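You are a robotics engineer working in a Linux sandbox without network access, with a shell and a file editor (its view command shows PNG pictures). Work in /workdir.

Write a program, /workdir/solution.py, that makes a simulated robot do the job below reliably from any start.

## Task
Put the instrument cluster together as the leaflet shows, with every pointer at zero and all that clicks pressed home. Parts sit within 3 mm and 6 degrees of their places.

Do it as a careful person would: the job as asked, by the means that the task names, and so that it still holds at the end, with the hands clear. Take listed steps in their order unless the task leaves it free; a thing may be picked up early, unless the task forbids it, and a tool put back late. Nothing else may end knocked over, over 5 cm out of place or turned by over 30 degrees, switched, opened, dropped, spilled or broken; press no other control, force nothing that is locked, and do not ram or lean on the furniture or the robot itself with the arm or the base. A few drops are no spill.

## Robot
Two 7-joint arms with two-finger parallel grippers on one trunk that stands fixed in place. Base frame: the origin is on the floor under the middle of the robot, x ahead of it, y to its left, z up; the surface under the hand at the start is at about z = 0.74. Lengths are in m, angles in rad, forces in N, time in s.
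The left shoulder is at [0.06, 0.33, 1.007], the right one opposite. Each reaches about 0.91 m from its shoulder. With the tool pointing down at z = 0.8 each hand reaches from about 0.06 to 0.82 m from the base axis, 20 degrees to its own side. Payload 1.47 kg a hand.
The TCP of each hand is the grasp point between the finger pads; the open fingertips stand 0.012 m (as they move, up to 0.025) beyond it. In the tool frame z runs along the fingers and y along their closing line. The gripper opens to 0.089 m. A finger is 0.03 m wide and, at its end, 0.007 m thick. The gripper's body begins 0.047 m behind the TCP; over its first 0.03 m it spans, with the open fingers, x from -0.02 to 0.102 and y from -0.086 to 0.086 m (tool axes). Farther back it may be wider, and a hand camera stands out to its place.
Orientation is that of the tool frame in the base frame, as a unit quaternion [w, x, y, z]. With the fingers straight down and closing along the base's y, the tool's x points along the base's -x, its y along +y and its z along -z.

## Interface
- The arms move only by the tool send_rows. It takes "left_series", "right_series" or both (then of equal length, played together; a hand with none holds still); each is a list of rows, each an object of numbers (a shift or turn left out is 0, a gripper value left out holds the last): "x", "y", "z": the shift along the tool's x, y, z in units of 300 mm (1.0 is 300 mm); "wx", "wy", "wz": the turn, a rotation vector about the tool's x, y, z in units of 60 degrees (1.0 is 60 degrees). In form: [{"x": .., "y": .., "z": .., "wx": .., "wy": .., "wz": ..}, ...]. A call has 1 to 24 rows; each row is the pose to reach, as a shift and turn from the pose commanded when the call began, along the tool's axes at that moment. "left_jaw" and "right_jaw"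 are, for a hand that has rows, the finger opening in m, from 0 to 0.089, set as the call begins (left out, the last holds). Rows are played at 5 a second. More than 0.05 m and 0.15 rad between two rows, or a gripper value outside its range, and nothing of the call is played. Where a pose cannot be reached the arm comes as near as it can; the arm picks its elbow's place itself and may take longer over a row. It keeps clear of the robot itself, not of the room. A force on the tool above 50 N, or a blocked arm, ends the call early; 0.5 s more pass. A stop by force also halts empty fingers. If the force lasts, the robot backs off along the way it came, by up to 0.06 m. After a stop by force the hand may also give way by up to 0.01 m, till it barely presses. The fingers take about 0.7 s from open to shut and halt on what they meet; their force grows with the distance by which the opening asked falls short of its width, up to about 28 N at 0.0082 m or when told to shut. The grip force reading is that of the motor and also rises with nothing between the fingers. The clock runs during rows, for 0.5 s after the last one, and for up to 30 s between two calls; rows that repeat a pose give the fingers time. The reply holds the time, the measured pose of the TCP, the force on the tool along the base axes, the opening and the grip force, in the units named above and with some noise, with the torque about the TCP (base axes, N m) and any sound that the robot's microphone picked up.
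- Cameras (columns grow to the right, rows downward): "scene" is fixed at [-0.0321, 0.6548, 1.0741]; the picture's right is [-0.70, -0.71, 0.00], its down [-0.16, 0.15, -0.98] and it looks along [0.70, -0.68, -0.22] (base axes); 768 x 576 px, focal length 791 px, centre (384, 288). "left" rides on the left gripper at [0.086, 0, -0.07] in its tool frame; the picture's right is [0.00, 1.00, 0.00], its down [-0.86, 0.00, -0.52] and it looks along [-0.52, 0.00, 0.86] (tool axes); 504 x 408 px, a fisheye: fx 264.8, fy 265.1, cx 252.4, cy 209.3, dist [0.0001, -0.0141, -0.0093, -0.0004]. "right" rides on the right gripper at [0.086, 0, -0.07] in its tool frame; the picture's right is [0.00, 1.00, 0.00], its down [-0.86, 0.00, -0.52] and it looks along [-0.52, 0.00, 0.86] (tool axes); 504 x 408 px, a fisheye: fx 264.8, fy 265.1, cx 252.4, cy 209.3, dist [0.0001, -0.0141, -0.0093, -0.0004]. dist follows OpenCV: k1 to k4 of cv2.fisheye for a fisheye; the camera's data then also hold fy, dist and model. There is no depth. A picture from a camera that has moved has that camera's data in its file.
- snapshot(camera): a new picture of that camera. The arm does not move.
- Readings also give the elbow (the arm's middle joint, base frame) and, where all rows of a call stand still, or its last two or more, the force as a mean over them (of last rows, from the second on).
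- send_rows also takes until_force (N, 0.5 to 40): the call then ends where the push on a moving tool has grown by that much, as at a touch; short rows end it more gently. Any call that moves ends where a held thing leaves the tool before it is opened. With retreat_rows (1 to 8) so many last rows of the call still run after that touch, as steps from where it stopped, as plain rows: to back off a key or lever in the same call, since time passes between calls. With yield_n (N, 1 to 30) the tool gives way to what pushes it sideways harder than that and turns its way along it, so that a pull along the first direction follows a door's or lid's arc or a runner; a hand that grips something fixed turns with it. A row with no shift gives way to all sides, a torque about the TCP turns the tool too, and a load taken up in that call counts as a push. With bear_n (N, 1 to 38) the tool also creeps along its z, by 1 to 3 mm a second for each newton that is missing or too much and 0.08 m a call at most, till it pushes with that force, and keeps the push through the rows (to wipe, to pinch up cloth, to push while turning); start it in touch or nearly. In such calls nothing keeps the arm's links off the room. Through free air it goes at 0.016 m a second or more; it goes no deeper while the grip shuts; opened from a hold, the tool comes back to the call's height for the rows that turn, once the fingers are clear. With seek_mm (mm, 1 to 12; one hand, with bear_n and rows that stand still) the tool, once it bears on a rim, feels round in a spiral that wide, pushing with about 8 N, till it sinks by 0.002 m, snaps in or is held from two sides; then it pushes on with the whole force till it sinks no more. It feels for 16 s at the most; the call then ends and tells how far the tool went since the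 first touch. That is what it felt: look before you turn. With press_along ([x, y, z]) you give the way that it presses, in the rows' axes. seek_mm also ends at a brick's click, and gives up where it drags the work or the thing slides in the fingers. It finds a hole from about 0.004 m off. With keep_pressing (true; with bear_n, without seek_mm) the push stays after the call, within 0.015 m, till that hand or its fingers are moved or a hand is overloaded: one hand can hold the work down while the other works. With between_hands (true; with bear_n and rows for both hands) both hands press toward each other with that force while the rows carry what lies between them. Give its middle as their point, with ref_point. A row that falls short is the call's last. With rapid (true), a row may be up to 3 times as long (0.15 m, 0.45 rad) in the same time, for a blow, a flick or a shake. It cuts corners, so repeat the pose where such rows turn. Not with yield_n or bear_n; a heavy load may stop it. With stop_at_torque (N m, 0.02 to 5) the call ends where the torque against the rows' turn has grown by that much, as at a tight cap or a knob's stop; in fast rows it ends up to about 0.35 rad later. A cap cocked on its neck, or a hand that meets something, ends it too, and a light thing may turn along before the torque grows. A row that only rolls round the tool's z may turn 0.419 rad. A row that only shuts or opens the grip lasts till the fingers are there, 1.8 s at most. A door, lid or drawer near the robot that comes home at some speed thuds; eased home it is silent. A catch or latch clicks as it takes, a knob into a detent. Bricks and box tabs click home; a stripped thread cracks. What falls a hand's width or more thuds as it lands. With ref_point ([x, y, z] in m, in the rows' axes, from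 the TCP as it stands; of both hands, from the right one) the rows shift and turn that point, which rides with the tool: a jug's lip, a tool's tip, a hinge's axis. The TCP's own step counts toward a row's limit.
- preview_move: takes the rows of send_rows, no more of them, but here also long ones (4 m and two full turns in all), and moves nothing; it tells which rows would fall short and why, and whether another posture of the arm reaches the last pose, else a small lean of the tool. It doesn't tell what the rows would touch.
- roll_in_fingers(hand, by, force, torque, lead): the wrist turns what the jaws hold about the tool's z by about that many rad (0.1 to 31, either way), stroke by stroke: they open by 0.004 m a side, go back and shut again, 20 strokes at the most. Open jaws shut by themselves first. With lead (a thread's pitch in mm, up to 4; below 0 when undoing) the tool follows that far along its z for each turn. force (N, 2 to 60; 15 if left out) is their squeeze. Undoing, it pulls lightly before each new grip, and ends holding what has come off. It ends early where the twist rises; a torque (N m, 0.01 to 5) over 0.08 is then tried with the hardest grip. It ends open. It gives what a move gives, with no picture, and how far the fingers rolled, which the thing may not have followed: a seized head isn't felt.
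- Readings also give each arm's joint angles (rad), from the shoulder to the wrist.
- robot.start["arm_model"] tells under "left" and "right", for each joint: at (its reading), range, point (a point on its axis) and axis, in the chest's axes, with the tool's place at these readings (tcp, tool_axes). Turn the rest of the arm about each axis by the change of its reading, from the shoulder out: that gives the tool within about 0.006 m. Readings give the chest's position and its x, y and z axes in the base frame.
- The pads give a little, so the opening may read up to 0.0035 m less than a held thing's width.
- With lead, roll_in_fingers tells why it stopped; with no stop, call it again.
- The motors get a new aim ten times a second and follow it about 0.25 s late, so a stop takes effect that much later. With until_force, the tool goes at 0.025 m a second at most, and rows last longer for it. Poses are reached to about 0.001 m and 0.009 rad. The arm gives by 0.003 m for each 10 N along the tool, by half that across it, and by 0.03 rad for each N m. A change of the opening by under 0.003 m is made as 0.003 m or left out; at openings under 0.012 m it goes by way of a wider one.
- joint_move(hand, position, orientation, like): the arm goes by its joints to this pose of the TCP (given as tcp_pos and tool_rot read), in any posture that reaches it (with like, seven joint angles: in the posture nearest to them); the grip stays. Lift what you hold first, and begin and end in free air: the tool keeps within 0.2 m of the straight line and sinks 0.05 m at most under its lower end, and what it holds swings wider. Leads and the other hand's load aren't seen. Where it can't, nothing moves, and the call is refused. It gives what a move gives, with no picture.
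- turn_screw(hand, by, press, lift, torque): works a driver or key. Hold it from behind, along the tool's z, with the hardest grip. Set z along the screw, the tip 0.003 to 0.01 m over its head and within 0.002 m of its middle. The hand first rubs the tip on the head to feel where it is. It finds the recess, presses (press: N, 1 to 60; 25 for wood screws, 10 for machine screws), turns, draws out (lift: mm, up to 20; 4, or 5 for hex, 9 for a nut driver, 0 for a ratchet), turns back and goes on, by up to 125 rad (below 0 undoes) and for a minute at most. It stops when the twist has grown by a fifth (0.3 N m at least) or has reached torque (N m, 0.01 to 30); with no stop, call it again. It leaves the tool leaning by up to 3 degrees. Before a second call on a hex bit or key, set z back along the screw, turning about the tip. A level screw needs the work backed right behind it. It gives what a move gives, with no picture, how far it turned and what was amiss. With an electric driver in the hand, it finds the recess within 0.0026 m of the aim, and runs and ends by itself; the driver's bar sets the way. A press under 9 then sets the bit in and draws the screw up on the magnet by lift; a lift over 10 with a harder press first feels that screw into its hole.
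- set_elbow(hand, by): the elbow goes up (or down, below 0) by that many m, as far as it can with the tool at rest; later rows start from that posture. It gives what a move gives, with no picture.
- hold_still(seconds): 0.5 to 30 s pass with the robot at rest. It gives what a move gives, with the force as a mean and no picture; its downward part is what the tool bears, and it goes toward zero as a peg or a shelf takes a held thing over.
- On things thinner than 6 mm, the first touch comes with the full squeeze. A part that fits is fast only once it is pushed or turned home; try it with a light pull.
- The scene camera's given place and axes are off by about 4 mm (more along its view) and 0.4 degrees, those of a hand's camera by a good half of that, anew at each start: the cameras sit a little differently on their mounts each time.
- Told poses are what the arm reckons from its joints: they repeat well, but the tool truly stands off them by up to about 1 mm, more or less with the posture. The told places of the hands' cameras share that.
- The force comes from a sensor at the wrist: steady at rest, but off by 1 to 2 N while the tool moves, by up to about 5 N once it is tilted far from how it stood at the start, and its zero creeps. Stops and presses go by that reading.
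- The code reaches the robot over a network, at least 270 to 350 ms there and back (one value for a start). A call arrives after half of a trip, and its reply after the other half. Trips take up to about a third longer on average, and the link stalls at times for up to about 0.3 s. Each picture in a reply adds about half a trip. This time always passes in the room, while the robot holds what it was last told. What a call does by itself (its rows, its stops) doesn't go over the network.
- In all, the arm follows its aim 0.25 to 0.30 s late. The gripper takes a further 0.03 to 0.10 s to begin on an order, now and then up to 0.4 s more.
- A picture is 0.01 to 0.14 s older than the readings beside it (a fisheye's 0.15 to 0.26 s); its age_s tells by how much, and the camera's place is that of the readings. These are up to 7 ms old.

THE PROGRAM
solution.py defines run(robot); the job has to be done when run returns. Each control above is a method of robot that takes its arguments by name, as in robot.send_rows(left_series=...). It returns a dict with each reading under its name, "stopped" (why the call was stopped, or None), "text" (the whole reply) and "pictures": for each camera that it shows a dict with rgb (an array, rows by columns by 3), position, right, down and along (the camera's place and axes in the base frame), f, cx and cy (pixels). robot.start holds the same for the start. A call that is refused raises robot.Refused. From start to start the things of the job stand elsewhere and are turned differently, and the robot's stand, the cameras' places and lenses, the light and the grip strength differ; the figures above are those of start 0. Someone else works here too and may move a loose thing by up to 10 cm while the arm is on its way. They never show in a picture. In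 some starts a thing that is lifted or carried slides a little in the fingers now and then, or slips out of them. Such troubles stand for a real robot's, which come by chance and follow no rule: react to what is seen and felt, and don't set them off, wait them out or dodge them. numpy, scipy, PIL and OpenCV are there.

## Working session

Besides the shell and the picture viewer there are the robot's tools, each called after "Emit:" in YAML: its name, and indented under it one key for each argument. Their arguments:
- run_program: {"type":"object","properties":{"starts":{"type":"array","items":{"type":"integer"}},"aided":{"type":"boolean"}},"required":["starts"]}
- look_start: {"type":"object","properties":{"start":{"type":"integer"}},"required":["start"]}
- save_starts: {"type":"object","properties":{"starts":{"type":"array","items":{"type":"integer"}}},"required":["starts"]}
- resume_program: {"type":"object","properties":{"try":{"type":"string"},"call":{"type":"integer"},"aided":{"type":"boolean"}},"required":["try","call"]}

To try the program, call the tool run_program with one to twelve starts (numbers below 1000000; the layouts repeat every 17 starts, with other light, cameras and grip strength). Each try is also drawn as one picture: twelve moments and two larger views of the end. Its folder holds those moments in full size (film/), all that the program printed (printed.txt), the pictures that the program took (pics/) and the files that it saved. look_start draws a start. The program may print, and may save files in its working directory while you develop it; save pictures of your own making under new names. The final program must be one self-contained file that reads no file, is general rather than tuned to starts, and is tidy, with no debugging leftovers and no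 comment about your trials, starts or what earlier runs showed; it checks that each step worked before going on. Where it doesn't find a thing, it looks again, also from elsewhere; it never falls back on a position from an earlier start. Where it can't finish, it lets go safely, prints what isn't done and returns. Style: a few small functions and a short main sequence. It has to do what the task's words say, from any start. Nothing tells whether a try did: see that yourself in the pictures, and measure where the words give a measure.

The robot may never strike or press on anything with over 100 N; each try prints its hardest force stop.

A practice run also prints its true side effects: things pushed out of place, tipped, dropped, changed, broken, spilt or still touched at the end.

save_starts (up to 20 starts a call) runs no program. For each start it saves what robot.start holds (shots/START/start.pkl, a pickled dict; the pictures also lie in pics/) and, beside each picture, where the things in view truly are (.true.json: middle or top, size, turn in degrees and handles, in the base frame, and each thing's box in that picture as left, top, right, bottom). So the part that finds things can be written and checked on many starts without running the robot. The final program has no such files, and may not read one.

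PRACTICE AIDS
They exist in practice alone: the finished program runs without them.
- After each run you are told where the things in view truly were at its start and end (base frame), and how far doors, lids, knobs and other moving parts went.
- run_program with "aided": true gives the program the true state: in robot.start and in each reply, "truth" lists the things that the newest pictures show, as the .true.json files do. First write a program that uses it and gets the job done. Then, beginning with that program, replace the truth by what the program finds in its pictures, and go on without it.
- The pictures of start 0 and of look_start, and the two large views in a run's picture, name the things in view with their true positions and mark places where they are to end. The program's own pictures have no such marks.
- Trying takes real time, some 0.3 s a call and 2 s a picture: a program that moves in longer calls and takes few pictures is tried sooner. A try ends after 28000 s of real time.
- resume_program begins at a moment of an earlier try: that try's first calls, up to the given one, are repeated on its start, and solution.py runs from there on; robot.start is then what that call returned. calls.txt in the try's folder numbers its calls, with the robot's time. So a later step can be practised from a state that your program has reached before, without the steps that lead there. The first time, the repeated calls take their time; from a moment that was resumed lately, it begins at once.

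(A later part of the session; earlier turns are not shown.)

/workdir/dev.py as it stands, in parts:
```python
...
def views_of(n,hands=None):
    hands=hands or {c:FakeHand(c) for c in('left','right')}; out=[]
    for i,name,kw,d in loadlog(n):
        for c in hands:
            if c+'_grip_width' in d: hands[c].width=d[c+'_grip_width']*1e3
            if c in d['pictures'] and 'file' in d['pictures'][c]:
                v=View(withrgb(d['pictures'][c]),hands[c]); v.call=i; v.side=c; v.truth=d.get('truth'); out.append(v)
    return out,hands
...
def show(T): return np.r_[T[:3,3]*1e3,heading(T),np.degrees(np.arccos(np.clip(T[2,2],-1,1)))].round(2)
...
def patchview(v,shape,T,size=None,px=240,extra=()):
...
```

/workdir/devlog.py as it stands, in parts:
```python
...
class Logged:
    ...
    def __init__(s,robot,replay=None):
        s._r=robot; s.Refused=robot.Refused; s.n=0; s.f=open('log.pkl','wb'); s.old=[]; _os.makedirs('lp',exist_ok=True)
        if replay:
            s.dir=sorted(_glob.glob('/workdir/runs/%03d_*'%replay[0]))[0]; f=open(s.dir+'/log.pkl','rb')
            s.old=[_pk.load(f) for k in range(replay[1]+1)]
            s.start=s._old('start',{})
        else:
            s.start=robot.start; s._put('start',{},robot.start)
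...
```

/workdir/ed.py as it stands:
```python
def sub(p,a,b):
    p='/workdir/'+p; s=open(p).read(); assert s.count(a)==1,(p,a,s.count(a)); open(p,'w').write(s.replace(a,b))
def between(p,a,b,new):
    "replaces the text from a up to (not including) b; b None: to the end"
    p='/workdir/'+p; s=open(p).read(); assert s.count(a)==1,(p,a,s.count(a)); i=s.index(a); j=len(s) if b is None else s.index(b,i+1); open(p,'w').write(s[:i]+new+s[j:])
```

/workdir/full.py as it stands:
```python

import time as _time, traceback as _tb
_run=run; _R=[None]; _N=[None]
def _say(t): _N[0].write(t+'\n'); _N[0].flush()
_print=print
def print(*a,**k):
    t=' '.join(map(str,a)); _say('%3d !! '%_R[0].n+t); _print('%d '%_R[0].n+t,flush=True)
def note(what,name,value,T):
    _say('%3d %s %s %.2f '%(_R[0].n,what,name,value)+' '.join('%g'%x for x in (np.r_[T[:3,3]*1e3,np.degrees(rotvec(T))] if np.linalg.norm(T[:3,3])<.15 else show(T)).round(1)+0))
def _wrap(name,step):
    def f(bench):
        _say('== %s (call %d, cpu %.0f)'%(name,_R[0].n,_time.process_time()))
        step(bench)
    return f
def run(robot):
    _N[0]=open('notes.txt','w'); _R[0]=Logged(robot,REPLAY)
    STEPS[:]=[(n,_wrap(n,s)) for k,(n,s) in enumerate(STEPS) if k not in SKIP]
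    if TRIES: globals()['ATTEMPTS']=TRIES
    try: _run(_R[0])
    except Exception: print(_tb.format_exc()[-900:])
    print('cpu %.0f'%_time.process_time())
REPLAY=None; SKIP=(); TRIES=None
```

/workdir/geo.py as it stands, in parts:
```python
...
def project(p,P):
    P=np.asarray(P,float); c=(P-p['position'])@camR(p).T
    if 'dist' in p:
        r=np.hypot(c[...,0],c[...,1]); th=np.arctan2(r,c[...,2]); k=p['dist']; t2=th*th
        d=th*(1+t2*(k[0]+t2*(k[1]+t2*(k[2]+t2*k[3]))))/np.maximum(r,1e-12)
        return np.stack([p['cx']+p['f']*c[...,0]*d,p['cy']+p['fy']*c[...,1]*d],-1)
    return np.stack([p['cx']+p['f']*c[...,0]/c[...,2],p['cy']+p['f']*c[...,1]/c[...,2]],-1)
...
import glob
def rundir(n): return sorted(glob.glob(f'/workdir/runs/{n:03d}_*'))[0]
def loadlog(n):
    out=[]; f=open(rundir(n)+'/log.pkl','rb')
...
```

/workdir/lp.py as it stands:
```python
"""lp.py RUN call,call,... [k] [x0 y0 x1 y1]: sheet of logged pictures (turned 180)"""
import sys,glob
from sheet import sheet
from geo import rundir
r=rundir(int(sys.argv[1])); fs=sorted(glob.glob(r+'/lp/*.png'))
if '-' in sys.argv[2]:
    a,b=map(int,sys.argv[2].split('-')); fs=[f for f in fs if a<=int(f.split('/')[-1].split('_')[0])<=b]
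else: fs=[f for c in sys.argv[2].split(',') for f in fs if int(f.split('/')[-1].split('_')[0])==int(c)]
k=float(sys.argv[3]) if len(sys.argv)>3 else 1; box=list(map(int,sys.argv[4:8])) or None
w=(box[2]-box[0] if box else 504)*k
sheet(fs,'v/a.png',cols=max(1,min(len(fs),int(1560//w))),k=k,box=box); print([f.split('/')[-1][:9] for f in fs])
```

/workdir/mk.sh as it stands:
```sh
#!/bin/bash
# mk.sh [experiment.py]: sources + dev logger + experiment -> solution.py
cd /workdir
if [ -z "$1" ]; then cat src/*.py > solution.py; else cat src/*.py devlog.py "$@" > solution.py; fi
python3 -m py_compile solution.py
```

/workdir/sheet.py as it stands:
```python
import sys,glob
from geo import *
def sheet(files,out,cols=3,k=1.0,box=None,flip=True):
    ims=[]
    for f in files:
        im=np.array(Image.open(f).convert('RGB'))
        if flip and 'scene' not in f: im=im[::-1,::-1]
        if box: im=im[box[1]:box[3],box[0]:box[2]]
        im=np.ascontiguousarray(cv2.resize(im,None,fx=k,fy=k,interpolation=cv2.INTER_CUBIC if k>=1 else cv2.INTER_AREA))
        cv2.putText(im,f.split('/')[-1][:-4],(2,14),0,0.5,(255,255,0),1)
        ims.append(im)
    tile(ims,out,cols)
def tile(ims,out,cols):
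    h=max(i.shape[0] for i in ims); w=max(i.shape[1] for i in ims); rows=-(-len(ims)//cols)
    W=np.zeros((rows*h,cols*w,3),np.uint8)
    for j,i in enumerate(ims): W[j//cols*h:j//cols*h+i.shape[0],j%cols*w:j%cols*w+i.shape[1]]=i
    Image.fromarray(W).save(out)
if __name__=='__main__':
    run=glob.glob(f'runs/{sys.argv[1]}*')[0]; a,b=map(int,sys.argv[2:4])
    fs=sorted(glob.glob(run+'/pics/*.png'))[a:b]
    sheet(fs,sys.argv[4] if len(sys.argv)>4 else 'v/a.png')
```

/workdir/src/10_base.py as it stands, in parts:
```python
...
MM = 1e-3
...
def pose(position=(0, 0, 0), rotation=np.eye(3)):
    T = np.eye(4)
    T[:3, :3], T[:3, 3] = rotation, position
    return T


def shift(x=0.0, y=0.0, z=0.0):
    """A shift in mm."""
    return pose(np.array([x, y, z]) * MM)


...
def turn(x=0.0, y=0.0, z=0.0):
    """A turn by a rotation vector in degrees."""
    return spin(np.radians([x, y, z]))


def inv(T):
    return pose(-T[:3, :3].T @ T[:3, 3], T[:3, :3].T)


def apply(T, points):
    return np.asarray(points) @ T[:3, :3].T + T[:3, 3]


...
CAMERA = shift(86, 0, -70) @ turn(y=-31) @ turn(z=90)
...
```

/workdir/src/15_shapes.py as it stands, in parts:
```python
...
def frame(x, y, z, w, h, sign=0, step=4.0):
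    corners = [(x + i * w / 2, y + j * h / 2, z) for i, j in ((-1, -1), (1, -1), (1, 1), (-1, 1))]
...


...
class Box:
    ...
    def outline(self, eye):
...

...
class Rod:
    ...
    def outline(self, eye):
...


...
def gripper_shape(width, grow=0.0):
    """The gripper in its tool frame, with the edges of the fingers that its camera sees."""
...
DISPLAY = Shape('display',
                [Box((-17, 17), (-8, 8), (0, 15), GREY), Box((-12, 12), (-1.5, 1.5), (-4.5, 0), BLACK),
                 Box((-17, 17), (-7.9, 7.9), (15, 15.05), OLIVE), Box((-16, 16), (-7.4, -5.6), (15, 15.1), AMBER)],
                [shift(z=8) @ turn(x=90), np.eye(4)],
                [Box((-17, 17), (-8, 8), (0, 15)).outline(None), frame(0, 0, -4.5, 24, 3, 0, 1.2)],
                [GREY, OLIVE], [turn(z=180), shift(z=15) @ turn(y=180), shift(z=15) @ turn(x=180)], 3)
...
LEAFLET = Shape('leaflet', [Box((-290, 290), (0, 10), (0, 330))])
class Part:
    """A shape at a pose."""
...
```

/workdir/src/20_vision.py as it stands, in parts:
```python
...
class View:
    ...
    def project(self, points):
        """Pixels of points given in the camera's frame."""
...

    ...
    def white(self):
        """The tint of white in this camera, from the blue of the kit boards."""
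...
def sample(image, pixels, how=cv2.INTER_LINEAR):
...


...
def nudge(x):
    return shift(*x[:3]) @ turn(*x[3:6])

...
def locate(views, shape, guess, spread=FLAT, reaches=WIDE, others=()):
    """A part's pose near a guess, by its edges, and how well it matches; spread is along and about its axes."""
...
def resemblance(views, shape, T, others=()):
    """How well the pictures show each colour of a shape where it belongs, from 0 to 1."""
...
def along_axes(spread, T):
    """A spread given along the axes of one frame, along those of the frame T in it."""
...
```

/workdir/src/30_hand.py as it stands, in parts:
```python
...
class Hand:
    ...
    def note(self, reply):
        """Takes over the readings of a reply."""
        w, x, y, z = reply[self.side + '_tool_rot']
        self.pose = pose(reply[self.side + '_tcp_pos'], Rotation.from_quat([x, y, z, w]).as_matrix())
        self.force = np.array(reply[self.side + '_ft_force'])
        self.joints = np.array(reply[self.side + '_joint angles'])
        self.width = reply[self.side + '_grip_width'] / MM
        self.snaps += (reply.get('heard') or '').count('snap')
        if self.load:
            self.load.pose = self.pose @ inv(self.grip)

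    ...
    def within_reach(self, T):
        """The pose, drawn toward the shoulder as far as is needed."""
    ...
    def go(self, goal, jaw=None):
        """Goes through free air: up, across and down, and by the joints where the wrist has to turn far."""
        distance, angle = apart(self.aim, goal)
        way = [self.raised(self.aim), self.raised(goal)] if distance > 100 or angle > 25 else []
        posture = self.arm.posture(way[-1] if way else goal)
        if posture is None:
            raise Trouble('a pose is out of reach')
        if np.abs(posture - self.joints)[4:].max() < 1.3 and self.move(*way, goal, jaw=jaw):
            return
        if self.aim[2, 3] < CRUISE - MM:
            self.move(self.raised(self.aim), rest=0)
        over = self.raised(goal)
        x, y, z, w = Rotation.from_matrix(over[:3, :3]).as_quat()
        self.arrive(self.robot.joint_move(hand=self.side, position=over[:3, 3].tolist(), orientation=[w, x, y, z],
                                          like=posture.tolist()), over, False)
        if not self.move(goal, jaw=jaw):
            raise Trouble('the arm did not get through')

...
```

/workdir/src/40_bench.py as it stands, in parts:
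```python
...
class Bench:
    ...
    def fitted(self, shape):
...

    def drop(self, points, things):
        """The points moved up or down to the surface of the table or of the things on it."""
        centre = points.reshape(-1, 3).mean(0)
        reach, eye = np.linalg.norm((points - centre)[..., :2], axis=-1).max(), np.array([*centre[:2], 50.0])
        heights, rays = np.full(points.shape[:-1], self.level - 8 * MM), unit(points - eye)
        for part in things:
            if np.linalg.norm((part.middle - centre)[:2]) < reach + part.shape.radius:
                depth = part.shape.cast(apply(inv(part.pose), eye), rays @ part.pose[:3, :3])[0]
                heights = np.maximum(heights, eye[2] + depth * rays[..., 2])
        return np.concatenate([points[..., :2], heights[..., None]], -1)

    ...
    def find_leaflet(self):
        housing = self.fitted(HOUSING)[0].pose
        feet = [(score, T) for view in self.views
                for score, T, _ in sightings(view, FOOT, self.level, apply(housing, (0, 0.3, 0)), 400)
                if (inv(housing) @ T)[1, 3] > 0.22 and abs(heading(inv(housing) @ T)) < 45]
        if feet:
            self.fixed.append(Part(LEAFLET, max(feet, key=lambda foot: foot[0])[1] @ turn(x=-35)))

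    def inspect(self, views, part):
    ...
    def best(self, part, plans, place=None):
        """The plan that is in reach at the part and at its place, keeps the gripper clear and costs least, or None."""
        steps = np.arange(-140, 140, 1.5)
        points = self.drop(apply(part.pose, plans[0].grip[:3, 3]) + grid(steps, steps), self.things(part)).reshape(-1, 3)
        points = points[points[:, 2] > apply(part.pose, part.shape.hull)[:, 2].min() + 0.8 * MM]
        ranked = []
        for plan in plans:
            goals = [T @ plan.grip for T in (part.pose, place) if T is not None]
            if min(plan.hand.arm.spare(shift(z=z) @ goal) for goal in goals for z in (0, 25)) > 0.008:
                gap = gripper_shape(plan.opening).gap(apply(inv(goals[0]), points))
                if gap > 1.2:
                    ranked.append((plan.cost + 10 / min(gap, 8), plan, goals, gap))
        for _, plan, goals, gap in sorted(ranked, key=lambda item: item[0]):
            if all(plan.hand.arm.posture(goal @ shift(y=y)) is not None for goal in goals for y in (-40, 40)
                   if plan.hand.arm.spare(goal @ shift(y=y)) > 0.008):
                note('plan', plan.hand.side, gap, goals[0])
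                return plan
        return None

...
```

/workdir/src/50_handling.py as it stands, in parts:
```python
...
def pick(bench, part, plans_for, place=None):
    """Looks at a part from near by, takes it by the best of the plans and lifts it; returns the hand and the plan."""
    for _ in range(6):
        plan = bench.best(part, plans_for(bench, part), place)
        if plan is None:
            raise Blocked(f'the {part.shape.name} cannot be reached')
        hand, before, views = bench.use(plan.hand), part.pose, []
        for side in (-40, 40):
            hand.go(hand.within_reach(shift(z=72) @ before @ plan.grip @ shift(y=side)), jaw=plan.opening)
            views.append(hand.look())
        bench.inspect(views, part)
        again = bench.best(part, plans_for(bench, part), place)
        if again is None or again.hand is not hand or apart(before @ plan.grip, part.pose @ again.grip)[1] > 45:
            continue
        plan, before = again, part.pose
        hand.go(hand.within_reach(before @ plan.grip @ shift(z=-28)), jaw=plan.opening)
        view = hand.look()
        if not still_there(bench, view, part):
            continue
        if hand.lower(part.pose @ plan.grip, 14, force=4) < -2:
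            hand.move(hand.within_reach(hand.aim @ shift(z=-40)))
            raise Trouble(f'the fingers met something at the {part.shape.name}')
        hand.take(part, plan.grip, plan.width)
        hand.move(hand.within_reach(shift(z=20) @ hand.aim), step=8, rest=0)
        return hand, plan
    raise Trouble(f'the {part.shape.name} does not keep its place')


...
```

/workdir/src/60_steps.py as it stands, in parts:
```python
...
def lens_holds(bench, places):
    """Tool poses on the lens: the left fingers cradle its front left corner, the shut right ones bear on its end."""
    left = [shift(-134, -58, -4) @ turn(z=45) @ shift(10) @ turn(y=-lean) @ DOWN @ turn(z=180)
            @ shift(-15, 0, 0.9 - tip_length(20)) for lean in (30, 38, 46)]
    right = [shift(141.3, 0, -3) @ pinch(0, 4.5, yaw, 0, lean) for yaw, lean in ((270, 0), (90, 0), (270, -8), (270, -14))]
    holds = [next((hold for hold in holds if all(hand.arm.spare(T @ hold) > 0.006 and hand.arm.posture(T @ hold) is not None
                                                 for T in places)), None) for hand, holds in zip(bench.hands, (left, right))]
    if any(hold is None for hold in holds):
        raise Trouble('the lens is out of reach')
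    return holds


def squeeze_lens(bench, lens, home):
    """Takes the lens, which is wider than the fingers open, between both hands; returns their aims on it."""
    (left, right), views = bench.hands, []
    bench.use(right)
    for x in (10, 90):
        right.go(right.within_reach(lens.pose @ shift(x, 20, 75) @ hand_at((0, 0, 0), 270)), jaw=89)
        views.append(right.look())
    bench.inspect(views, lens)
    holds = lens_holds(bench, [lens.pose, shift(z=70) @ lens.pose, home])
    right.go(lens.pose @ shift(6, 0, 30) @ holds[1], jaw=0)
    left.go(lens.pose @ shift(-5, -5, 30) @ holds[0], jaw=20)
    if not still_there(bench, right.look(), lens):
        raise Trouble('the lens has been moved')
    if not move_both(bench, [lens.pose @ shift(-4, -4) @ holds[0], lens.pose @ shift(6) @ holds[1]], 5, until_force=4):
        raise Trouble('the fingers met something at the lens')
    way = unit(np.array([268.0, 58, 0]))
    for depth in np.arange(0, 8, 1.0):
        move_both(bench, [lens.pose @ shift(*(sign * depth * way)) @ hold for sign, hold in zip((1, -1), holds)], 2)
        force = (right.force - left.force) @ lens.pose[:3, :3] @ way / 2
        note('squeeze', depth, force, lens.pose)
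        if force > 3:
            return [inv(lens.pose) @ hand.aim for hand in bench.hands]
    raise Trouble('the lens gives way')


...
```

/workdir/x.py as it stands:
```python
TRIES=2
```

Emit:
run_program:
  starts: [0]
  aided: true

```text
start 0: the program ran to its end; ended at 355 s after 155 calls; force stops 0; side effects: none; picture: runs/019_start0/film.png
truly, at the start (base frame, m): cluster circuit board middle [0.653, -0.08, 0.786], turned -90.0 degrees; dial plate middle [0.653, 0.205, 0.763], turned -90.0 degrees; blue dial lamp middle [0.532, 0.091, 0.754], turned -98.0 degrees; blue dial lamp middle [0.734, 0.271, 0.746], turned -10.0 degrees; mileage display middle [0.534, 0.339, 0.756], turned 18.0 degrees; long orange pointer middle [0.494, 0.129, 0.759], turned -90.0 degrees; long orange pointer middle [0.494, 0.237, 0.759], turned -90.0 degrees; short orange pointer middle [0.5, 0.177, 0.759], turned -90.0 degrees; short orange pointer middle [0.5, 0.285, 0.759], turned -90.0 degrees; black cluster hood middle [0.487, -0.408, 0.759], turned -96.0 degrees; clear cluster lens middle [0.634, -0.424, 0.763], turned -96.0 degrees; red trip button middle [0.42, -0.009, 0.754], turned -32.0 degrees; cluster housing middle [0.503, -0.08, 0.763], turned -90.0 degrees; wide blue kit board middle [0.565, 0.058, 0.75], turned -90.0 degrees; small blue kit board middle [0.554, -0.415, 0.753], turned -96.0 degrees
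truly, at the end (base frame, m): cluster circuit board middle [0.504, -0.08, 0.782], turned -90.0 degrees; dial plate middle [0.653, 0.205, 0.763], turned -90.0 degrees; blue dial lamp middle [0.532, 0.091, 0.754], turned -98.0 degrees; blue dial lamp middle [0.734, 0.271, 0.746], turned -10.0 degrees; mileage display middle [0.534, 0.339, 0.756], turned 18.0 degrees; long orange pointer middle [0.494, 0.129, 0.759], turned -90.0 degrees; long orange pointer middle [0.494, 0.237, 0.759], turned -90.0 degrees; short orange pointer middle [0.5, 0.177, 0.759], turned -90.0 degrees; short orange pointer middle [0.5, 0.285, 0.759], turned -90.0 degrees; black cluster hood middle [0.487, -0.408, 0.759], turned -96.0 degrees; clear cluster lens middle [0.634, -0.424, 0.763], turned -96.0 degrees; red trip button middle [0.42, -0.009, 0.754], turned -32.0 degrees; small blue kit board middle [0.554, -0.415, 0.753], turned -96.0 degrees
96 display: the display does not keep its place
151 display: the display does not keep its place
155 Not done: display, lamp, lamp, lamp, lamp, dial plate, pointer, pointer, pointer, pointer, hood, lens, button
155 cpu 134
```

```bash
cd /workdir; head -75 runs/019*/notes.txt; cat > calls.py <<'E'
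"""calls.py RUN[:start] a b : short list of logged calls"""
import sys,re
from dev import *
import geo
a,b=int(sys.argv[2]),int(sys.argv[3]); last={}
for i,name,kw,d in loadlog(sys.argv[1]):
    if not a<=i<=b: continue
    sides=[c for c in('left','right') if c+'_series' in kw or kw.get('hand')==c]
    s='%d %s'%(i,name[:5])
    if 'refused' in d: print(s,d['refused'][:200]); continue
    for c in sides:
        s+=' %s n%d %s w%.1f F%s'%(c[0],len(kw.get(c+'_series',[])),(np.array(d[c+'_tcp_pos'])*1e3).round(1).tolist(),d[c+'_grip_width']*1e3,np.round(d[c+'_ft_force'],1).tolist())
    s+=' '+' '.join('%s=%s'%(k.replace('until_force','uf').replace('left_','').replace('right_',''),round(v,4) if isinstance(v,float) else v) for k,v in kw.items() if not k.endswith('series') and k not in('hand','position','orientation','like'))
    print(s,'t%.0f'%d.get('time_s',0),(d.get('stopped') or '')[:50],d.get('heard') or '','REACH' if 'out of reach' in d.get('text','') else '')
E
python3 - <<'E'
from ed import *
sub('geo.py',"def rundir(n): return sorted(glob.glob(f'/workdir/runs/{n:03d}_*'))[0]","def rundir(n):\n    n,_,s=str(n).partition(':'); return sorted(glob.glob('/workdir/runs/%03d_*'%int(n)+('start'+s if s else '')))[0]")
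sub('lp.py',"rundir(int(sys.argv[1]))","rundir(sys.argv[1])")
sub('lp.py',"fs=sorted(glob.glob(r+'/lp/*.png'))","fs=sorted((f for f in glob.glob(r+'/lp/*.png') if 'scene' not in f),key=lambda f:int(f.split('/')[-1].split('_')[0]))")
sub('devlog.py',"'/workdir/runs/%03d_*'%replay[0]","'/workdir/runs/'+(replay[0] if isinstance(replay[0],str) else '%03d_*'%replay[0])")
E
python3 calls.py 19 1 62
```

```text
== camera check (call 0, cpu 1)
  5 found housing 0.61 503.4 -80.3 778.9 90 0
  5 found circuit board 0.68 653 -80 761.5 -89.9 0.3
  7 found housing 0.68 503 -80.3 778.1 90 0
  7 found circuit board 0.71 652.6 -79.8 761.3 -89.9 0.2
 11 calibrated left 0.98 0.9 1.3 -5.5 0 0.1 0.3
 15 found housing 0.70 502.8 -79.6 778.7 90 0
 15 found circuit board 0.71 652.5 -79.7 762 -90 0
 19 calibrated right 0.98 0.6 -0.5 -0.1 -0.2 0.2 -0.1
 34 found circuit board 0.72 652.8 -80.2 761.7 -90 0.4
 34 found dial plate 0.77 652.4 204.9 766.9 -89.8 0.2
 34 found hood 0.69 485.7 -408.2 770.6 83.9 0.1
 34 found lens 0.69 632.9 -424.2 767.2 -96.1 0
 34 found lamp 0.63 731.8 197.4 744.9 -149.4 90
 34 found lamp 0.63 732.8 265.3 745 171.5 90
 34 found lamp 0.60 730.1 159 745.5 -30.3 90
 34 found lamp 0.57 536.3 90 752.8 -98.2 90
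 34 found long pointer 0.74 502.6 228 763.3 134.8 0
 34 found long pointer 0.72 502.7 120 763.7 135.3 0
 34 found short pointer 0.69 502.5 281.9 762.9 133.7 0
 34 found short pointer 0.67 502.7 173.6 763.3 133.9 0
 34 found button 0.83 420.2 -9 760.2 0 0
 34 found display 0.67 532 344.3 754.6 -162.7 90.1
 34 found display 0.47 460.1 -227 756.1 0 93.6
 34 found display 0.45 541.3 -206 756.8 176.4 88.1
== circuit board (call 34, cpu 63)
 34 plan right 86.01 659 -32.2 788.5 180 179.6
 42 inspect circuit board 0.84 652.5 -79.6 761.9 -90 0.2
 42 plan right 85.93 658.4 -31.7 789 -180 179.8
 44 still circuit board 0.73 0 0.3 0 0 0 0
 51 in hand circuit board 0.84 -0.1 0.1 0.5 0.2 0.1 0
 53 in hand circuit board 0.87 0.1 0 0 0 0 0
 53 remeasure housing 0.78 -0.7 0.4 -0.4 0 0 0.3
 56 laid circuit board 0.08 0.3 0.6 -0.3 0.1 0.2 0
 59 lies circuit board 0.93 0.1 0.6 -0.2 -0.1 0 0
== display (call 59, cpu 64)
 59 plan left 17.30 529.3 353.4 774.5 -72.7 179.7
 66 inspect display 0.63 536.4 330 754.6 16.9 91.1
 66 plan left 11.17 530.9 347.1 777.6 106.9 178.6
 66 plan left 11.17 530.9 347.1 777.6 106.9 178.6
 72 inspect display 0.64 533.1 343.3 754.6 15.4 87.4
 72 plan left 8.74 532.8 346.9 777.8 -74.5 176.9
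 72 plan left 8.74 532.8 346.9 777.8 -74.5 176.9
 78 inspect display 0.66 536.7 330.2 754.4 17.2 90.6
 78 plan left 11.35 531.4 347.2 777.6 107.2 179.4
 78 plan left 11.35 531.4 347.2 777.6 107.2 179.4
 84 inspect display 0.66 532.7 343.6 754.8 16.8 90
 84 plan left 17.03 530.2 352.8 774.8 -73.2 179.4
 84 plan left 17.03 530.2 352.8 774.8 -73.2 179.4
 90 inspect display 0.63 536.4 330.2 754.1 16.7 90.2
 90 plan left 11.36 531.2 347 777.4 106.7 179.7
 90 plan left 11.36 531.2 347 777.4 106.7 179.7
 96 inspect display 0.65 532.6 343.5 754.8 17 89.1
 96 plan left 15.94 530 353 774.6 -72.9 178.6
 96 !! display: the display does not keep its place
== display (call 100, cpu 70)
115 found dial plate 0.78 652.5 205 766.6 -89.9 0.1
115 found hood 0.71 485.8 -408.2 770.8 83.9 0.1
115 found lens 0.68 633 -424.1 767.5 -96.1 0
115 found lamp 0.61 731.9 197.7 744.7 -148.1 90
115 found lamp 0.61 732.6 265.4 745 167 90
115 found lamp 0.61 730 159 745.2 -29.6 90
115 found lamp 0.58 536.8 90.3 753 -97.2 90
115 found long pointer 0.73 502.6 228.1 763.4 135.1 0
115 found long pointer 0.71 502.8 120 763.6 135.3 0
115 found short pointer 0.69 502.5 282.1 762.9 134.7 0
115 found short pointer 0.67 502.7 173.4 763.1 133 0
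115 found button 0.84 420.1 -8.9 760 0 0
115 found display 0.67 532 344.2 754.6 17.7 90.2
115 found display 0.48 536.1 -224.1 769.6 179.8 86.4
115 found display 0.44 675.9 -129.6 764.1 0.6 116.2
115 plan left 17.55 529.1 353.2 774.6 -72.3 179.8
121 inspect display 0.63 536.5 330.3 754.1 -162.8 91.2
121 plan left 11.13 531.3 347.5 777.2 107.2 178.7
121 plan left 11.13 531.3 347.5 777.2 107.2 178.7
1 joint r n0 [392.7, -499.9, 944.9] w88.9 F[0.3, 0.1, 0.3]  t3   
2 send_ r n2 [393.5, -500.3, 945.2] w88.9 F[-0.3, -0.2, 0.3]  t5   
3 joint l n0 [563.2, -0.2, 945.2] w88.9 F[0.4, -0.2, -0.2]  t10   
4 send_ l n2 [563.0, -0.1, 945.2] w88.9 F[0.4, -0.1, -0.1] jaw=0.089 t11   
5 snaps camera=left t0   
6 send_ l n4 [546.2, -80.4, 894.9] w88.9 F[0.2, -0.2, -0.1] jaw=0.089 t17   
7 snaps camera=left t0   
8 send_ l n1 [546.0, -80.1, 900.2] w88.9 F[0.3, -0.1, -0.1]  t20   
9 joint l n0 [559.9, -60.6, 899.7] w88.9 F[-0.1, 0.0, 0.1]  t23   
10 send_ l n2 [559.9, -60.6, 899.8] w88.9 F[0.0, -0.2, 0.0]  t25   
11 snaps camera=left t0   
12 send_ l n18 [393.4, 500.5, 944.7] w88.9 F[0.3, -0.2, -0.3]  t30   
13 joint r n0 [546.8, -79.4, 900.1] w88.9 F[0.2, 0.2, 0.3]  t33   
14 send_ r n2 [546.4, -80.6, 894.7] w88.9 F[0.1, 0.0, -0.1] jaw=0.089 t34   
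15 snaps camera=right t0   
16 send_ r n1 [546.9, -80.0, 900.1] w88.9 F[0.1, -0.1, 0.0]  t37   
17 joint r n0 [560.7, -100.3, 899.6] w88.9 F[-0.2, -0.1, 0.0]  t41   
18 send_ r n2 [560.6, -100.3, 899.8] w88.9 F[-0.2, -0.4, 0.0]  t42   
19 snaps camera=right t0   
20 send_ r n17 [393.1, -400.2, 944.6] w88.9 F[-0.2, 0.2, -0.1] jaw=0.089 t48   
21 snaps camera=right t0   
22 send_ r n9 [623.4, -400.1, 944.9] w88.9 F[0.1, 0.1, -0.1] jaw=0.089 t51   
23 snaps camera=right t0   
24 send_ r n10 [393.2, -499.7, 944.8] w88.9 F[0.3, 0.1, 0.2]  t54   
25 send_ l n9 [415.5, 280.2, 894.4] w88.9 F[0.4, -0.2, 0.0] jaw=0.089 t57   
26 snaps camera=left t0   
27 send_ l n7 [545.8, 280.2, 894.4] w88.9 F[0.2, -0.3, 0.0] jaw=0.089 t60   
28 snaps camera=left t0   
29 send_ l n7 [675.8, 280.0, 894.3] w88.9 F[0.2, 0.0, -0.1] jaw=0.089 t63   
30 snaps camera=left t0   
31 send_ l n10 [645.8, 30.1, 894.4] w88.9 F[0.4, -0.1, -0.1] jaw=0.089 t67   
32 snaps camera=left t0   
33 send_ l n9 [415.5, 30.5, 894.4] w88.9 F[0.4, -0.1, 0.0] jaw=0.089 t70   
34 snaps camera=left t0   
35 send_ l n1 [416.3, 29.8, 900.2] w88.9 F[0.5, -0.2, 0.0]  t102   
36 joint l n0 [392.8, 500.3, 944.7] w88.9 F[0.4, -0.3, -0.1]  t105   
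37 send_ l n2 [392.9, 500.3, 944.8] w88.9 F[0.3, -0.4, 0.0]  t106   
38 joint r n0 [658.8, -70.9, 900.3] w88.9 F[-0.1, 0.0, 0.1]  t110   
39 send_ r n2 [658.9, -72.1, 861.3] w41.1 F[0.0, 0.4, 0.4] jaw=0.041 t111   
40 snaps camera=right t0   
41 send_ r n3 [658.4, 7.6, 860.5] w41.1 F[-0.3, -0.2, 0.4] jaw=0.041 t114   
42 snaps camera=right t0   
43 send_ r n3 [658.4, -31.6, 817.2] w41.1 F[0.0, 0.3, 0.2] jaw=0.041 t116   
44 snaps camera=right t0   
45 send_ r n4 [658.7, -32.3, 806.0] w41.1 F[-0.3, 0.3, 0.1] uf=4 t119   
46 send_ r n3 [659.0, -30.9, 802.7] w41.1 F[0.1, -0.2, 0.3] uf=4 t120   
47 send_ r n9 [658.3, -31.3, 788.4] w41.1 F[-0.1, 0.0, 0.3] uf=4 t123   
48 send_ r n2 [658.3, -31.4, 788.6] w28.9 F[-0.6, -0.5, 1.7] jaw=0.0 t125   
49 send_ r n3 [658.5, -31.8, 809.2] w28.9 F[0.0, 0.2, -0.7]  t126   
50 send_ r n4 [658.7, -31.9, 900.2] w28.9 F[-0.1, 0.3, -0.9]  t128   
51 snaps camera=right t0   
52 send_ r n8 [508.1, -32.3, 833.3] w28.9 F[0.0, 0.2, -1.2]  t131   
53 snaps camera=right t0   
54 send_ r n6 [507.8, -31.2, 810.4] w28.9 F[0.5, 0.5, -0.8] uf=4 t134   
55 send_ r n3 [508.0, -30.9, 807.5] w28.9 F[-0.1, 0.0, -0.7] uf=4 t136   
56 send_ r n16 [508.7, -31.7, 784.6] w28.9 F[-0.4, 0.0, 0.2] uf=3 t140 stopped in row 15 (right hand): the force on the t  
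57 send_ r n2 [508.7, -31.6, 784.6] w37.2 F[-0.1, -0.3, 0.2] jaw=0.0369 t141   
58 send_ r n6 [508.1, -31.3, 844.9] w37.2 F[0.1, 0.1, 0.6]  t143   
59 snaps camera=right t0   
60 send_ r n2 [507.6, -32.2, 899.7] w37.2 F[-0.6, -0.1, -0.1]  t145   
61 joint r n0 [392.7, -500.2, 944.6] w37.2 F[0.0, 0.2, 0.1]  t148   
62 send_ r n2 [393.2, -499.9, 944.8] w37.2 F[0.0, 0.2, 0.3]  t150   
```

```bash
cd /workdir; cat >> dev.py <<'E'

def live(n):
    "views of a full run by call, with the hands calibrated as in that run"
    V,hands=views_of(n); V={v.call:v for v in V if v.call>0}
    for l in open(rundir(n)+'/notes.txt'):
        w=l.split()
        if w[1:2]==['calibrated']:
            h=hands[w[2]]; x=list(map(float,w[4:])); h.mount=CAMERA@nudge(x); h.white=V[max(c for c in V if c<int(w[0]))].white()
    return V,hands
def sheet_of(ims,cols,name='v/a.png'):
    h,w=ims[0].shape[:2]; out=np.zeros((h*((len(ims)-1)//cols+1),w*cols,3),np.uint8)
    for k,im in enumerate(ims): out[k//cols*h:k//cols*h+h,k%cols*w:k%cols*w+w]=im
    Image.fromarray(out).save(name)
E
cat > t15.py <<'E'
from dev import *
V,hands=live(19); print(list(V))
A=pose((.532,.3443,.7556))@turn(z=17)@turn(x=90); ims=[]
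for cs in ((64,66),(70,72)):
    W=[V[c] for c in cs if c in V] or None
    print(cs)
cs=[c for c in V if 60<c<73]
for W in ([V[c] for c in cs[:2]],[V[c] for c in cs[2:]]):
    for f in DISPLAY.flips:
        T,s=locate(W,DISPLAY,A@f,along_axes((3,3,1.5,3,3,10),A@f)); print(show(T),round(s,2),round(resemblance(W,DISPLAY,T),2))
    for v in W:
        ims.append(patchview(v,DISPLAY,A,px=300)); 
        c=apply(inv(v.camera)@A,np.array([[0,0,.015],[0,.008,.007],[0,-.0065,.015]])); print((sample(v.tint,v.project(c)[None])-v.hand.white).round(2).tolist())
sheet_of(ims,4)
E
python3 t15.py
```

```text
[5, 7, 11, 15, 19, 21, 23, 26, 28, 30, 32, 34, 40, 42, 44, 51, 53, 59, 64, 66, 70, 72, 76, 78, 82, 84, 88, 90, 94, 96, 102, 104, 107, 109, 111, 113, 115, 119, 121, 125, 127, 131, 133, 137, 139, 143, 145, 149, 151]
(64, 66)
(70, 72)
[532.26 344.2  754.44  16.86  89.  ] 0.85 0.33
[ 532.25  344.19  754.45 -163.14   88.99] 0.84 0.33
[ 536.59  329.82  754.63 -163.18   91.49] 0.71 0.53
[536.59 329.83 754.63  16.83  91.49] 0.71 0.53
[[[-0.13, 0.1, -1.01], [-0.05, 0.06, -0.09], [-0.05, -0.06, -1.09]]]
[[[-0.06, -0.03, -0.87], [-0.04, 0.06, 0.04], [-0.05, -0.06, -0.85]]]
[532.95 343.47 754.63  15.71  87.49] 0.68 0.59
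[ 532.96  343.47  754.63 -164.27   87.48] 0.68 0.59
[ 536.94  329.29  754.94 -163.97   90.64] 0.74 0.29
[536.96 329.29 754.93  16.05  90.66] 0.75 0.29
[[[-0.05, 0.06, 0.02], [-0.05, 0.06, 0.02], [-0.04, 0.06, 0.01]]]
[[[-0.05, 0.07, -0.11], [-0.04, 0.06, -0.11], [-0.06, 0.06, -0.1]]]
```

View /workdir/v/a.png

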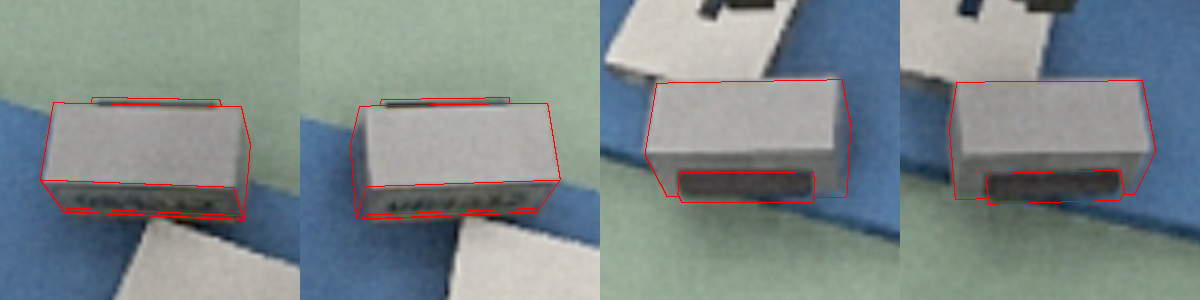

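```bash
cd /workdir; python3 - <<'E'
from ed import *
sub('src/50_handling.py',"hand.go(hand.within_reach(shift(z=72) @ before @ plan.grip @ shift(y=side)), jaw=plan.opening)",
 "hand.go(hand.within_reach(bench.clear(shift(z=72) @ before @ plan.grip @ shift(-70, side))), jaw=plan.opening)")
sub('src/40_bench.py',"    def drop(self, points, things):",'''    def clear(self, T):
        """The tool pose, pushed back from the leaflet as far as is needed."""
        for leaflet in self.fitted(LEAFLET):
            x, y, _ = apply(inv(leaflet.pose) @ T, gripper_shape(60).hull).T
            T = pose(-leaflet.pose[:3, 1] * (y[np.abs(x) < 0.3] + 0.015).max(initial=0)) @ T
        return T

    def drop(self, points, things):''')
sub('src/15_shapes.py',"[Box((-17, 17), (-8, 8), (0, 15)).outline(None), frame(0, 0, -4.5, 24, 3, 0, 1.2)]","[Box((-17, 17), (-8, 8), (0, 15)).outline(None), Box((-12, 12), (-1.5, 1.5), (-4.5, 0)).outline(None)]")
sub('src/40_bench.py',"            self.fixed.append(Part(LEAFLET, max(feet, key=lambda foot: foot[0])[1] @ turn(x=-35)))","            self.fixed.append(Part(LEAFLET, max(feet, key=lambda foot: foot[0])[1] @ turn(x=-35)))\n            note('found', 'leaflet', 0, self.fixed[-1].pose)")
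E
./mk.sh full.py x.py && echo ok
```

```text
ok
```

Emit:
run_program:
  starts: [0,3]
  aided: true

```text
start 0: the program ran to its end; ended at 469 s after 209 calls; force stops 0; side effects: none; picture: runs/020_start0/film.png
truly, at the start (base frame, m): cluster circuit board middle [0.653, -0.08, 0.786], turned -90.0 degrees; dial plate middle [0.653, 0.205, 0.763], turned -90.0 degrees; blue dial lamp middle [0.532, 0.091, 0.754], turned -98.0 degrees; blue dial lamp middle [0.734, 0.271, 0.746], turned -10.0 degrees; mileage display middle [0.534, 0.339, 0.756], turned 18.0 degrees; long orange pointer middle [0.494, 0.129, 0.759], turned -90.0 degrees; long orange pointer middle [0.494, 0.237, 0.759], turned -90.0 degrees; short orange pointer middle [0.5, 0.177, 0.759], turned -90.0 degrees; short orange pointer middle [0.5, 0.285, 0.759], turned -90.0 degrees; black cluster hood middle [0.487, -0.408, 0.759], turned -96.0 degrees; clear cluster lens middle [0.634, -0.424, 0.763], turned -96.0 degrees; red trip button middle [0.42, -0.009, 0.754], turned -32.0 degrees; cluster housing middle [0.503, -0.08, 0.763], turned -90.0 degrees; wide blue kit board middle [0.565, 0.058, 0.75], turned -90.0 degrees; small blue kit board middle [0.554, -0.415, 0.753], turned -96.0 degrees
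truly, at the end (base frame, m): cluster circuit board middle [0.503, -0.08, 0.782], turned -90.0 degrees; dial plate middle [0.653, 0.205, 0.763], turned -90.0 degrees; blue dial lamp middle [0.532, 0.091, 0.754], turned -98.0 degrees; blue dial lamp middle [0.728, 0.155, 0.746], turned -29.0 degrees; blue dial lamp middle [0.73, 0.202, 0.746], turned -60.0 degrees; blue dial lamp middle [0.734, 0.271, 0.746], turned -10.0 degrees; mileage display middle [0.47, -0.08, 0.763], turned -90.0 degrees; long orange pointer middle [0.494, 0.129, 0.759], turned -90.0 degrees; long orange pointer middle [0.494, 0.237, 0.759], turned -90.0 degrees; short orange pointer middle [0.5, 0.177, 0.759], turned -90.0 degrees; short orange pointer middle [0.5, 0.285, 0.759], turned -90.0 degrees; black cluster hood middle [0.487, -0.408, 0.759], turned -96.0 degrees; clear cluster lens middle [0.634, -0.424, 0.763], turned -96.0 degrees; red trip button middle [0.42, -0.009, 0.754], turned -32.0 degrees; small blue kit board middle [0.554, -0.415, 0.753], turned -96.0 degrees
122 display: the display could not be stood up
186 lamp: the lamp cannot be reached
205 lamp: the lamp cannot be reached
209 Not done: lamp, lamp, lamp, lamp, dial plate, pointer, pointer, pointer, pointer, hood, lens, button
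209 cpu 177

start 3: the program ran to its end; ended at 333 s after 149 calls; force stops 0; side effects: none; picture: runs/020_start3/film.png
truly, at the start (base frame, m): cluster circuit board middle [0.603, 0.02, 0.786], turned -90.0 degrees; dial plate middle [0.603, 0.305, 0.763], turned -90.0 degrees; blue dial lamp middle [0.486, 0.197, 0.754], turned -3.0 degrees; blue dial lamp middle [0.706, 0.236, 0.746], turned -56.0 degrees; blue dial lamp middle [0.534, 0.293, 0.754], turned -40.0 degrees; blue dial lamp middle [0.53, 0.054, 0.754], turned 32.0 degrees; mileage display middle [0.416, 0.402, 0.756], turned -61.0 degrees; long orange pointer middle [0.444, 0.229, 0.759], turned -90.0 degrees; long orange pointer middle [0.444, 0.337, 0.759], turned -90.0 degrees; short orange pointer middle [0.45, 0.277, 0.759], turned -90.0 degrees; short orange pointer middle [0.45, 0.385, 0.759], turned -90.0 degrees; black cluster hood middle [0.447, -0.323, 0.759], turned -86.0 degrees; clear cluster lens middle [0.594, -0.313, 0.763], turned -86.0 degrees; red trip button middle [0.68, 0.147, 0.746], turned -93.0 degrees; wide blue kit board middle [0.515, 0.158, 0.75], turned -90.0 degrees; cluster housing middle [0.453, 0.02, 0.763], turned -90.0 degrees
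truly, at the end (base frame, m): cluster circuit board middle [0.454, 0.019, 0.782], turned -90.0 degrees; dial plate middle [0.603, 0.305, 0.763], turned -90.0 degrees; blue dial lamp middle [0.486, 0.196, 0.754], turned -71.0 degrees; blue dial lamp middle [0.706, 0.236, 0.746], turned -56.0 degrees; blue dial lamp middle [0.534, 0.292, 0.754], turned -126.0 degrees; blue dial lamp middle [0.53, 0.054, 0.754], turned -34.0 degrees; mileage display middle [0.421, 0.019, 0.763], turned -90.0 degrees; long orange pointer middle [0.444, 0.229, 0.759], turned -90.0 degrees; long orange pointer middle [0.444, 0.337, 0.759], turned -90.0 degrees; short orange pointer middle [0.45, 0.277, 0.759], turned -90.0 degrees; short orange pointer middle [0.45, 0.385, 0.759], turned -90.0 degrees; black cluster hood middle [0.447, -0.323, 0.759], turned -86.0 degrees; clear cluster lens middle [0.594, -0.313, 0.763], turned -86.0 degrees; red trip button middle [0.68, 0.147, 0.746], turned -93.0 degrees; small blue kit board middle [0.514, -0.319, 0.753], turned -86.0 degrees; wide blue kit board middle [0.515, 0.158, 0.75], turned -90.0 degrees
126 lamp: the lamp cannot be reached
145 lamp: the lamp cannot be reached
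149 Not done: lamp, lamp, lamp, lamp, dial plate, pointer, pointer, pointer, pointer, hood, lens, button
149 cpu 125
```

```bash
cd /workdir; sed -n '/== display/,$p' runs/020_start0/notes.txt | grep -v ' found [^l]' | head -70;  sed -n '/== display/,$p' runs/020_start3/notes.txt | grep -v ' found [^l]' | head -40; grep leaflet runs/020*/notes.txt
```

```text
== display (call 59, cpu 70)
 59 plan left 10.71 531.2 346.3 778 -72.8 179.1
 66 inspect display 0.68 532 344.2 754.2 17 90.7
 66 plan left 10.65 531.6 346.4 777.6 -73 179.2
 68 still display 0.61 0.5 0 -0.9 0 0.4 0
 77 plan left 18.20 486.4 391.6 769.9 -45 179.3
 81 inspect display 0.67 481.2 395.9 747.4 -134.5 88.4
 81 plan left 17.36 486.5 391.6 771.1 -44.5 177.8
 83 still display 0.64 -0.2 0.1 1.1 0 -0.8 0
 92 plan left 18.87 486.6 393 771.2 -45.2 177.9
 96 inspect display 0.63 480.6 397.8 747.4 44.9 87.9
 96 plan left 20.30 485.6 393.4 771.1 -45 177.6
 98 still display 0.63 -0.3 0 0.7 0 0.3 0
107 plan left 18.88 486.6 393.1 771.3 -45.2 177.9
111 inspect display 0.66 480.2 397.8 746.5 -135.2 91.8
111 plan left 19.95 486 391.9 769.7 -45.2 178.2
113 still display 0.66 -0.5 -0.1 -0.8 0 0.4 0
122 !! display: the display could not be stood up
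== display (call 125, cpu 77)
140 found lens 0.68 632.9 -424.1 767.6 -96.1 0
140 found lamp 0.62 731.7 197.8 745 -148 90
140 found lamp 0.60 732.8 265.2 744.4 169 90
140 found lamp 0.60 730 158.9 744.8 -29.7 90
140 found lamp 0.60 536.6 90.3 752.8 -96 90
140 found long pointer 0.72 502.3 228 763.2 135 0
140 found long pointer 0.71 502.5 119.8 763.8 135 0
140 plan left 19.65 486.4 391.8 769.4 -45 179.8
146 inspect display 0.63 481.1 396.6 747.2 -135 90.5
146 plan left 30.26 474.5 403.1 767.2 -45 179.4
148 still display 0.58 0.2 0 -0.3 0 0.4 0
161 hand-over display 0.78 1.4 -1.7 0.5 1.9 -1.7 -0.8
171 plan right 7.49 475 -79.3 791.3 -180 180
175 in hand display 0.86 -0.3 -0.1 0.1 0 -0.4 0
175 remeasure circuit board 0.95 0 0.3 -0.2 0 0 0
178 touch display 0.57 475.2 -75.3 795.1 179.9 179.5
182 sunk 0 2.60 -0.2 0 2.6 0 0.2 0.1
184 pressed display 1.00 0.8 0.1 0.5 -0.1 0.3 -0.1
== lamp (call 186, cpu 132)
186 !! lamp: the lamp cannot be reached
== lamp (call 190, cpu 132)
205 found lens 0.68 632.9 -423.8 767.8 -96.1 0
205 found lamp 0.65 731.9 197.6 745.2 -147.1 90
205 found lamp 0.61 732.9 265 744.8 170.7 90
205 found lamp 0.60 730.1 158.9 745.3 -28.9 90
205 found lamp 0.55 536.6 90.3 752.8 -94.6 90
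205 found long pointer 0.73 502.5 227.8 763.7 134.9 0
205 found long pointer 0.71 502.7 119.7 764.2 135 0
205 !! lamp: the lamp cannot be reached
209 !! Not done: lamp, lamp, lamp, lamp, dial plate, pointer, pointer, pointer, pointer, hood, lens, button
209 !! cpu 177
== display (call 59, cpu 71)
 59 plan left 14.02 406.6 396.6 777.8 -151.5 178.2
 69 inspect display 0.60 421.8 404.5 754.5 119.2 89.6
 69 plan left 13.37 406.6 396.1 778 -150.8 179.5
 73 still display 0.63 0 0 0 0 0.9 0
 84 plan left 30.11 445 502.3 766.6 -45 179.5
 88 inspect display 0.69 452.8 494.9 746.6 45.4 89.4
 88 plan left 29.79 446 501.8 766.4 -44.6 179.2
 90 still display 0.68 -0.3 0.1 0 0 0 0
101 hand-over display 0.80 0.3 1 -1 -0.2 0.9 0.4
111 plan right 8.94 427.1 18.4 789.7 -179.9 180
115 in hand display 0.81 0.6 0 -0.1 0 -1.5 0
115 remeasure circuit board 0.94 -0.5 0 0.3 0 0 0
118 touch display -0.47 427.4 22.9 794.8 179.9 178.5
122 sunk 0 3.11 0.3 0.5 3.1 0 0 0.2
124 pressed display 1.00 -0.2 -0.4 1.2 0.1 0 0
== lamp (call 126, cpu 75)
126 !! lamp: the lamp cannot be reached
== lamp (call 130, cpu 76)
145 found lens 0.62 594.4 -314 767.4 -86.1 0
145 found lamp 0.59 491.7 197.8 752.3 -72.2 90
145 found lamp 0.59 537.4 290.2 751.8 -123.1 90
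145 found lamp 0.57 709 231.5 744 -146.6 90
145 found lamp 0.53 532.6 59.1 752.8 -26 90
145 found long pointer 0.69 453.4 328.4 763.4 134.2 0
145 found long pointer 0.69 453.4 220.7 763 135 0
145 !! lamp: the lamp cannot be reached
149 !! Not done: lamp, lamp, lamp, lamp, dial plate, pointer, pointer, pointer, pointer, hood, lens, button
149 !! cpu 125
runs/020_start0/notes.txt: 34 found leaflet 0.00 789.6 -183.6 740.9 -78 35
runs/020_start3/notes.txt: 34 found leaflet 0.00 733.6 -17.4 739.6 -90 35
```

```bash
cd /workdir; python3 - <<'E'
from ed import *
sub('src/40_bench.py',"[:, 2].min() + 0.8 * MM]","[:, 2].min() + 3 * MM]")
E
./mk.sh full.py x.py && echo ok; python3 calls.py 20:3 88 126
```

```text
ok
88 snaps camera=left t0   
89 send_ l n4 [445.8, 501.6, 793.7] w42.0 F[-0.1, -0.2, 0.3] jaw=0.041 t200   
90 snaps camera=left t0   
91 send_ l n4 [446.0, 501.6, 783.1] w42.0 F[0.0, 0.0, 0.0] uf=4 t202   
92 send_ l n3 [445.7, 502.0, 780.2] w42.0 F[0.1, 0.1, 0.0] uf=4 t204   
93 send_ l n9 [446.0, 502.1, 766.0] w42.0 F[-0.1, -0.2, 0.1] uf=4 t207   
94 send_ l n2 [446.0, 502.1, 766.1] w34.0 F[-0.1, 0.0, 0.3] jaw=0.0 t208   
95 send_ l n3 [445.6, 501.9, 786.6] w34.0 F[-0.1, 0.0, 0.0]  t209   
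96 send_ l n16 [483.3, 206.1, 848.7] w34.0 F[-0.9, -3.5, 1.2]  t214   
97 joint r n0 [517.7, 151.4, 914.4] w37.2 F[0.9, 0.3, 1.3]  t217   
98 send_ r n2 [518.3, 151.3, 914.7] w41.2 F[0.4, 0.2, 1.1] jaw=0.041 t219   
99 snaps camera=right t0   
100 send_ r n3 [447.8, 150.8, 914.4] w41.2 F[0.7, 0.1, 1.0] jaw=0.041 t221   
101 snaps camera=right t0   
102 send_ r n3 [484.0, 161.2, 898.9] w41.2 F[0.8, 0.1, 1.3]  t223   
103 send_ r n4 [484.4, 168.3, 887.6] w41.2 F[0.7, 0.1, 1.4] uf=4 t224   
104 send_ r n3 [483.8, 169.0, 884.5] w41.2 F[0.8, 0.1, 1.1] uf=4 t226   
105 send_ r n6 [484.2, 173.9, 878.4] w41.2 F[0.8, 0.0, 1.2] uf=3 t228   
106 send_ r n2 [484.2, 173.8, 878.4] w34.0 F[0.4, -0.1, 1.1] jaw=0.0 t229   
107 send_ l n2 [483.3, 206.4, 848.8] w42.8 F[-0.9, -3.6, 1.2] jaw=0.043 t231   
108 send_ l n5 [483.5, 258.7, 878.9] w42.8 F[-1.1, -3.5, 1.3]  t233   
109 send_ l n1 [483.2, 258.4, 899.1] w42.8 F[-0.9, -3.8, 1.2]  t234   
110 joint l n0 [393.4, 499.9, 945.3] w42.8 F[0.1, 0.2, -0.4]  t237   
111 send_ l n2 [393.5, 499.7, 945.0] w42.8 F[0.2, 0.1, -0.4]  t238   
112 send_ r n1 [483.6, 173.7, 899.6] w34.0 F[0.6, 0.1, 0.8]  t239   
113 joint r n0 [427.2, 18.6, 899.8] w34.0 F[0.0, -0.2, 0.1]  t245   
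114 send_ r n3 [426.9, 18.5, 831.6] w34.0 F[-0.5, -0.6, 0.1]  t247   
115 snaps camera=right t0   
116 send_ r n8 [428.0, 23.1, 800.0] w34.0 F[0.0, -0.2, 0.3] uf=4 t250   
117 send_ r n3 [427.1, 22.7, 797.6] w34.0 F[-0.5, -0.1, 0.3] uf=4 t251   
118 send_ r n5 [427.4, 22.9, 794.8] w34.0 F[0.1, -0.4, 0.8] uf=1.5 t253 stopped in row 4 (right hand): the force on the to  
119 send_ r n1 [428.0, 23.0, 800.7] w34.0 F[-0.2, -0.2, 0.1]  t254   
120 send_ r n2 [427.5, 18.7, 799.7] w34.0 F[-0.5, -0.3, 0.1] uf=4 t255   
121 send_ r n3 [427.7, 18.8, 797.3] w34.0 F[-0.4, -0.2, 0.2] uf=4 t256   
122 send_ r n6 [426.9, 19.4, 791.7] w34.0 F[-0.3, 0.1, 0.8] uf=2.0 t258 stopped in row 5 (right hand): the force on the to  
123 send_ r n14 [426.6, 18.9, 790.5] w34.0 F[-0.9, -0.3, 1.2] uf=19 t261 stopped in row 10 (right hand): the force on the t snap 
124 send_ r n2 [426.8, 19.1, 791.5] w34.0 F[-0.1, -0.5, 1.3]  t262   
125 send_ r n2 [426.9, 19.3, 790.3] w38.8 F[-0.2, -0.6, 0.4] jaw=0.039 t264   
126 send_ r n3 [426.4, 18.9, 815.8] w38.8 F[-0.4, -0.2, 0.5]  t265   
```

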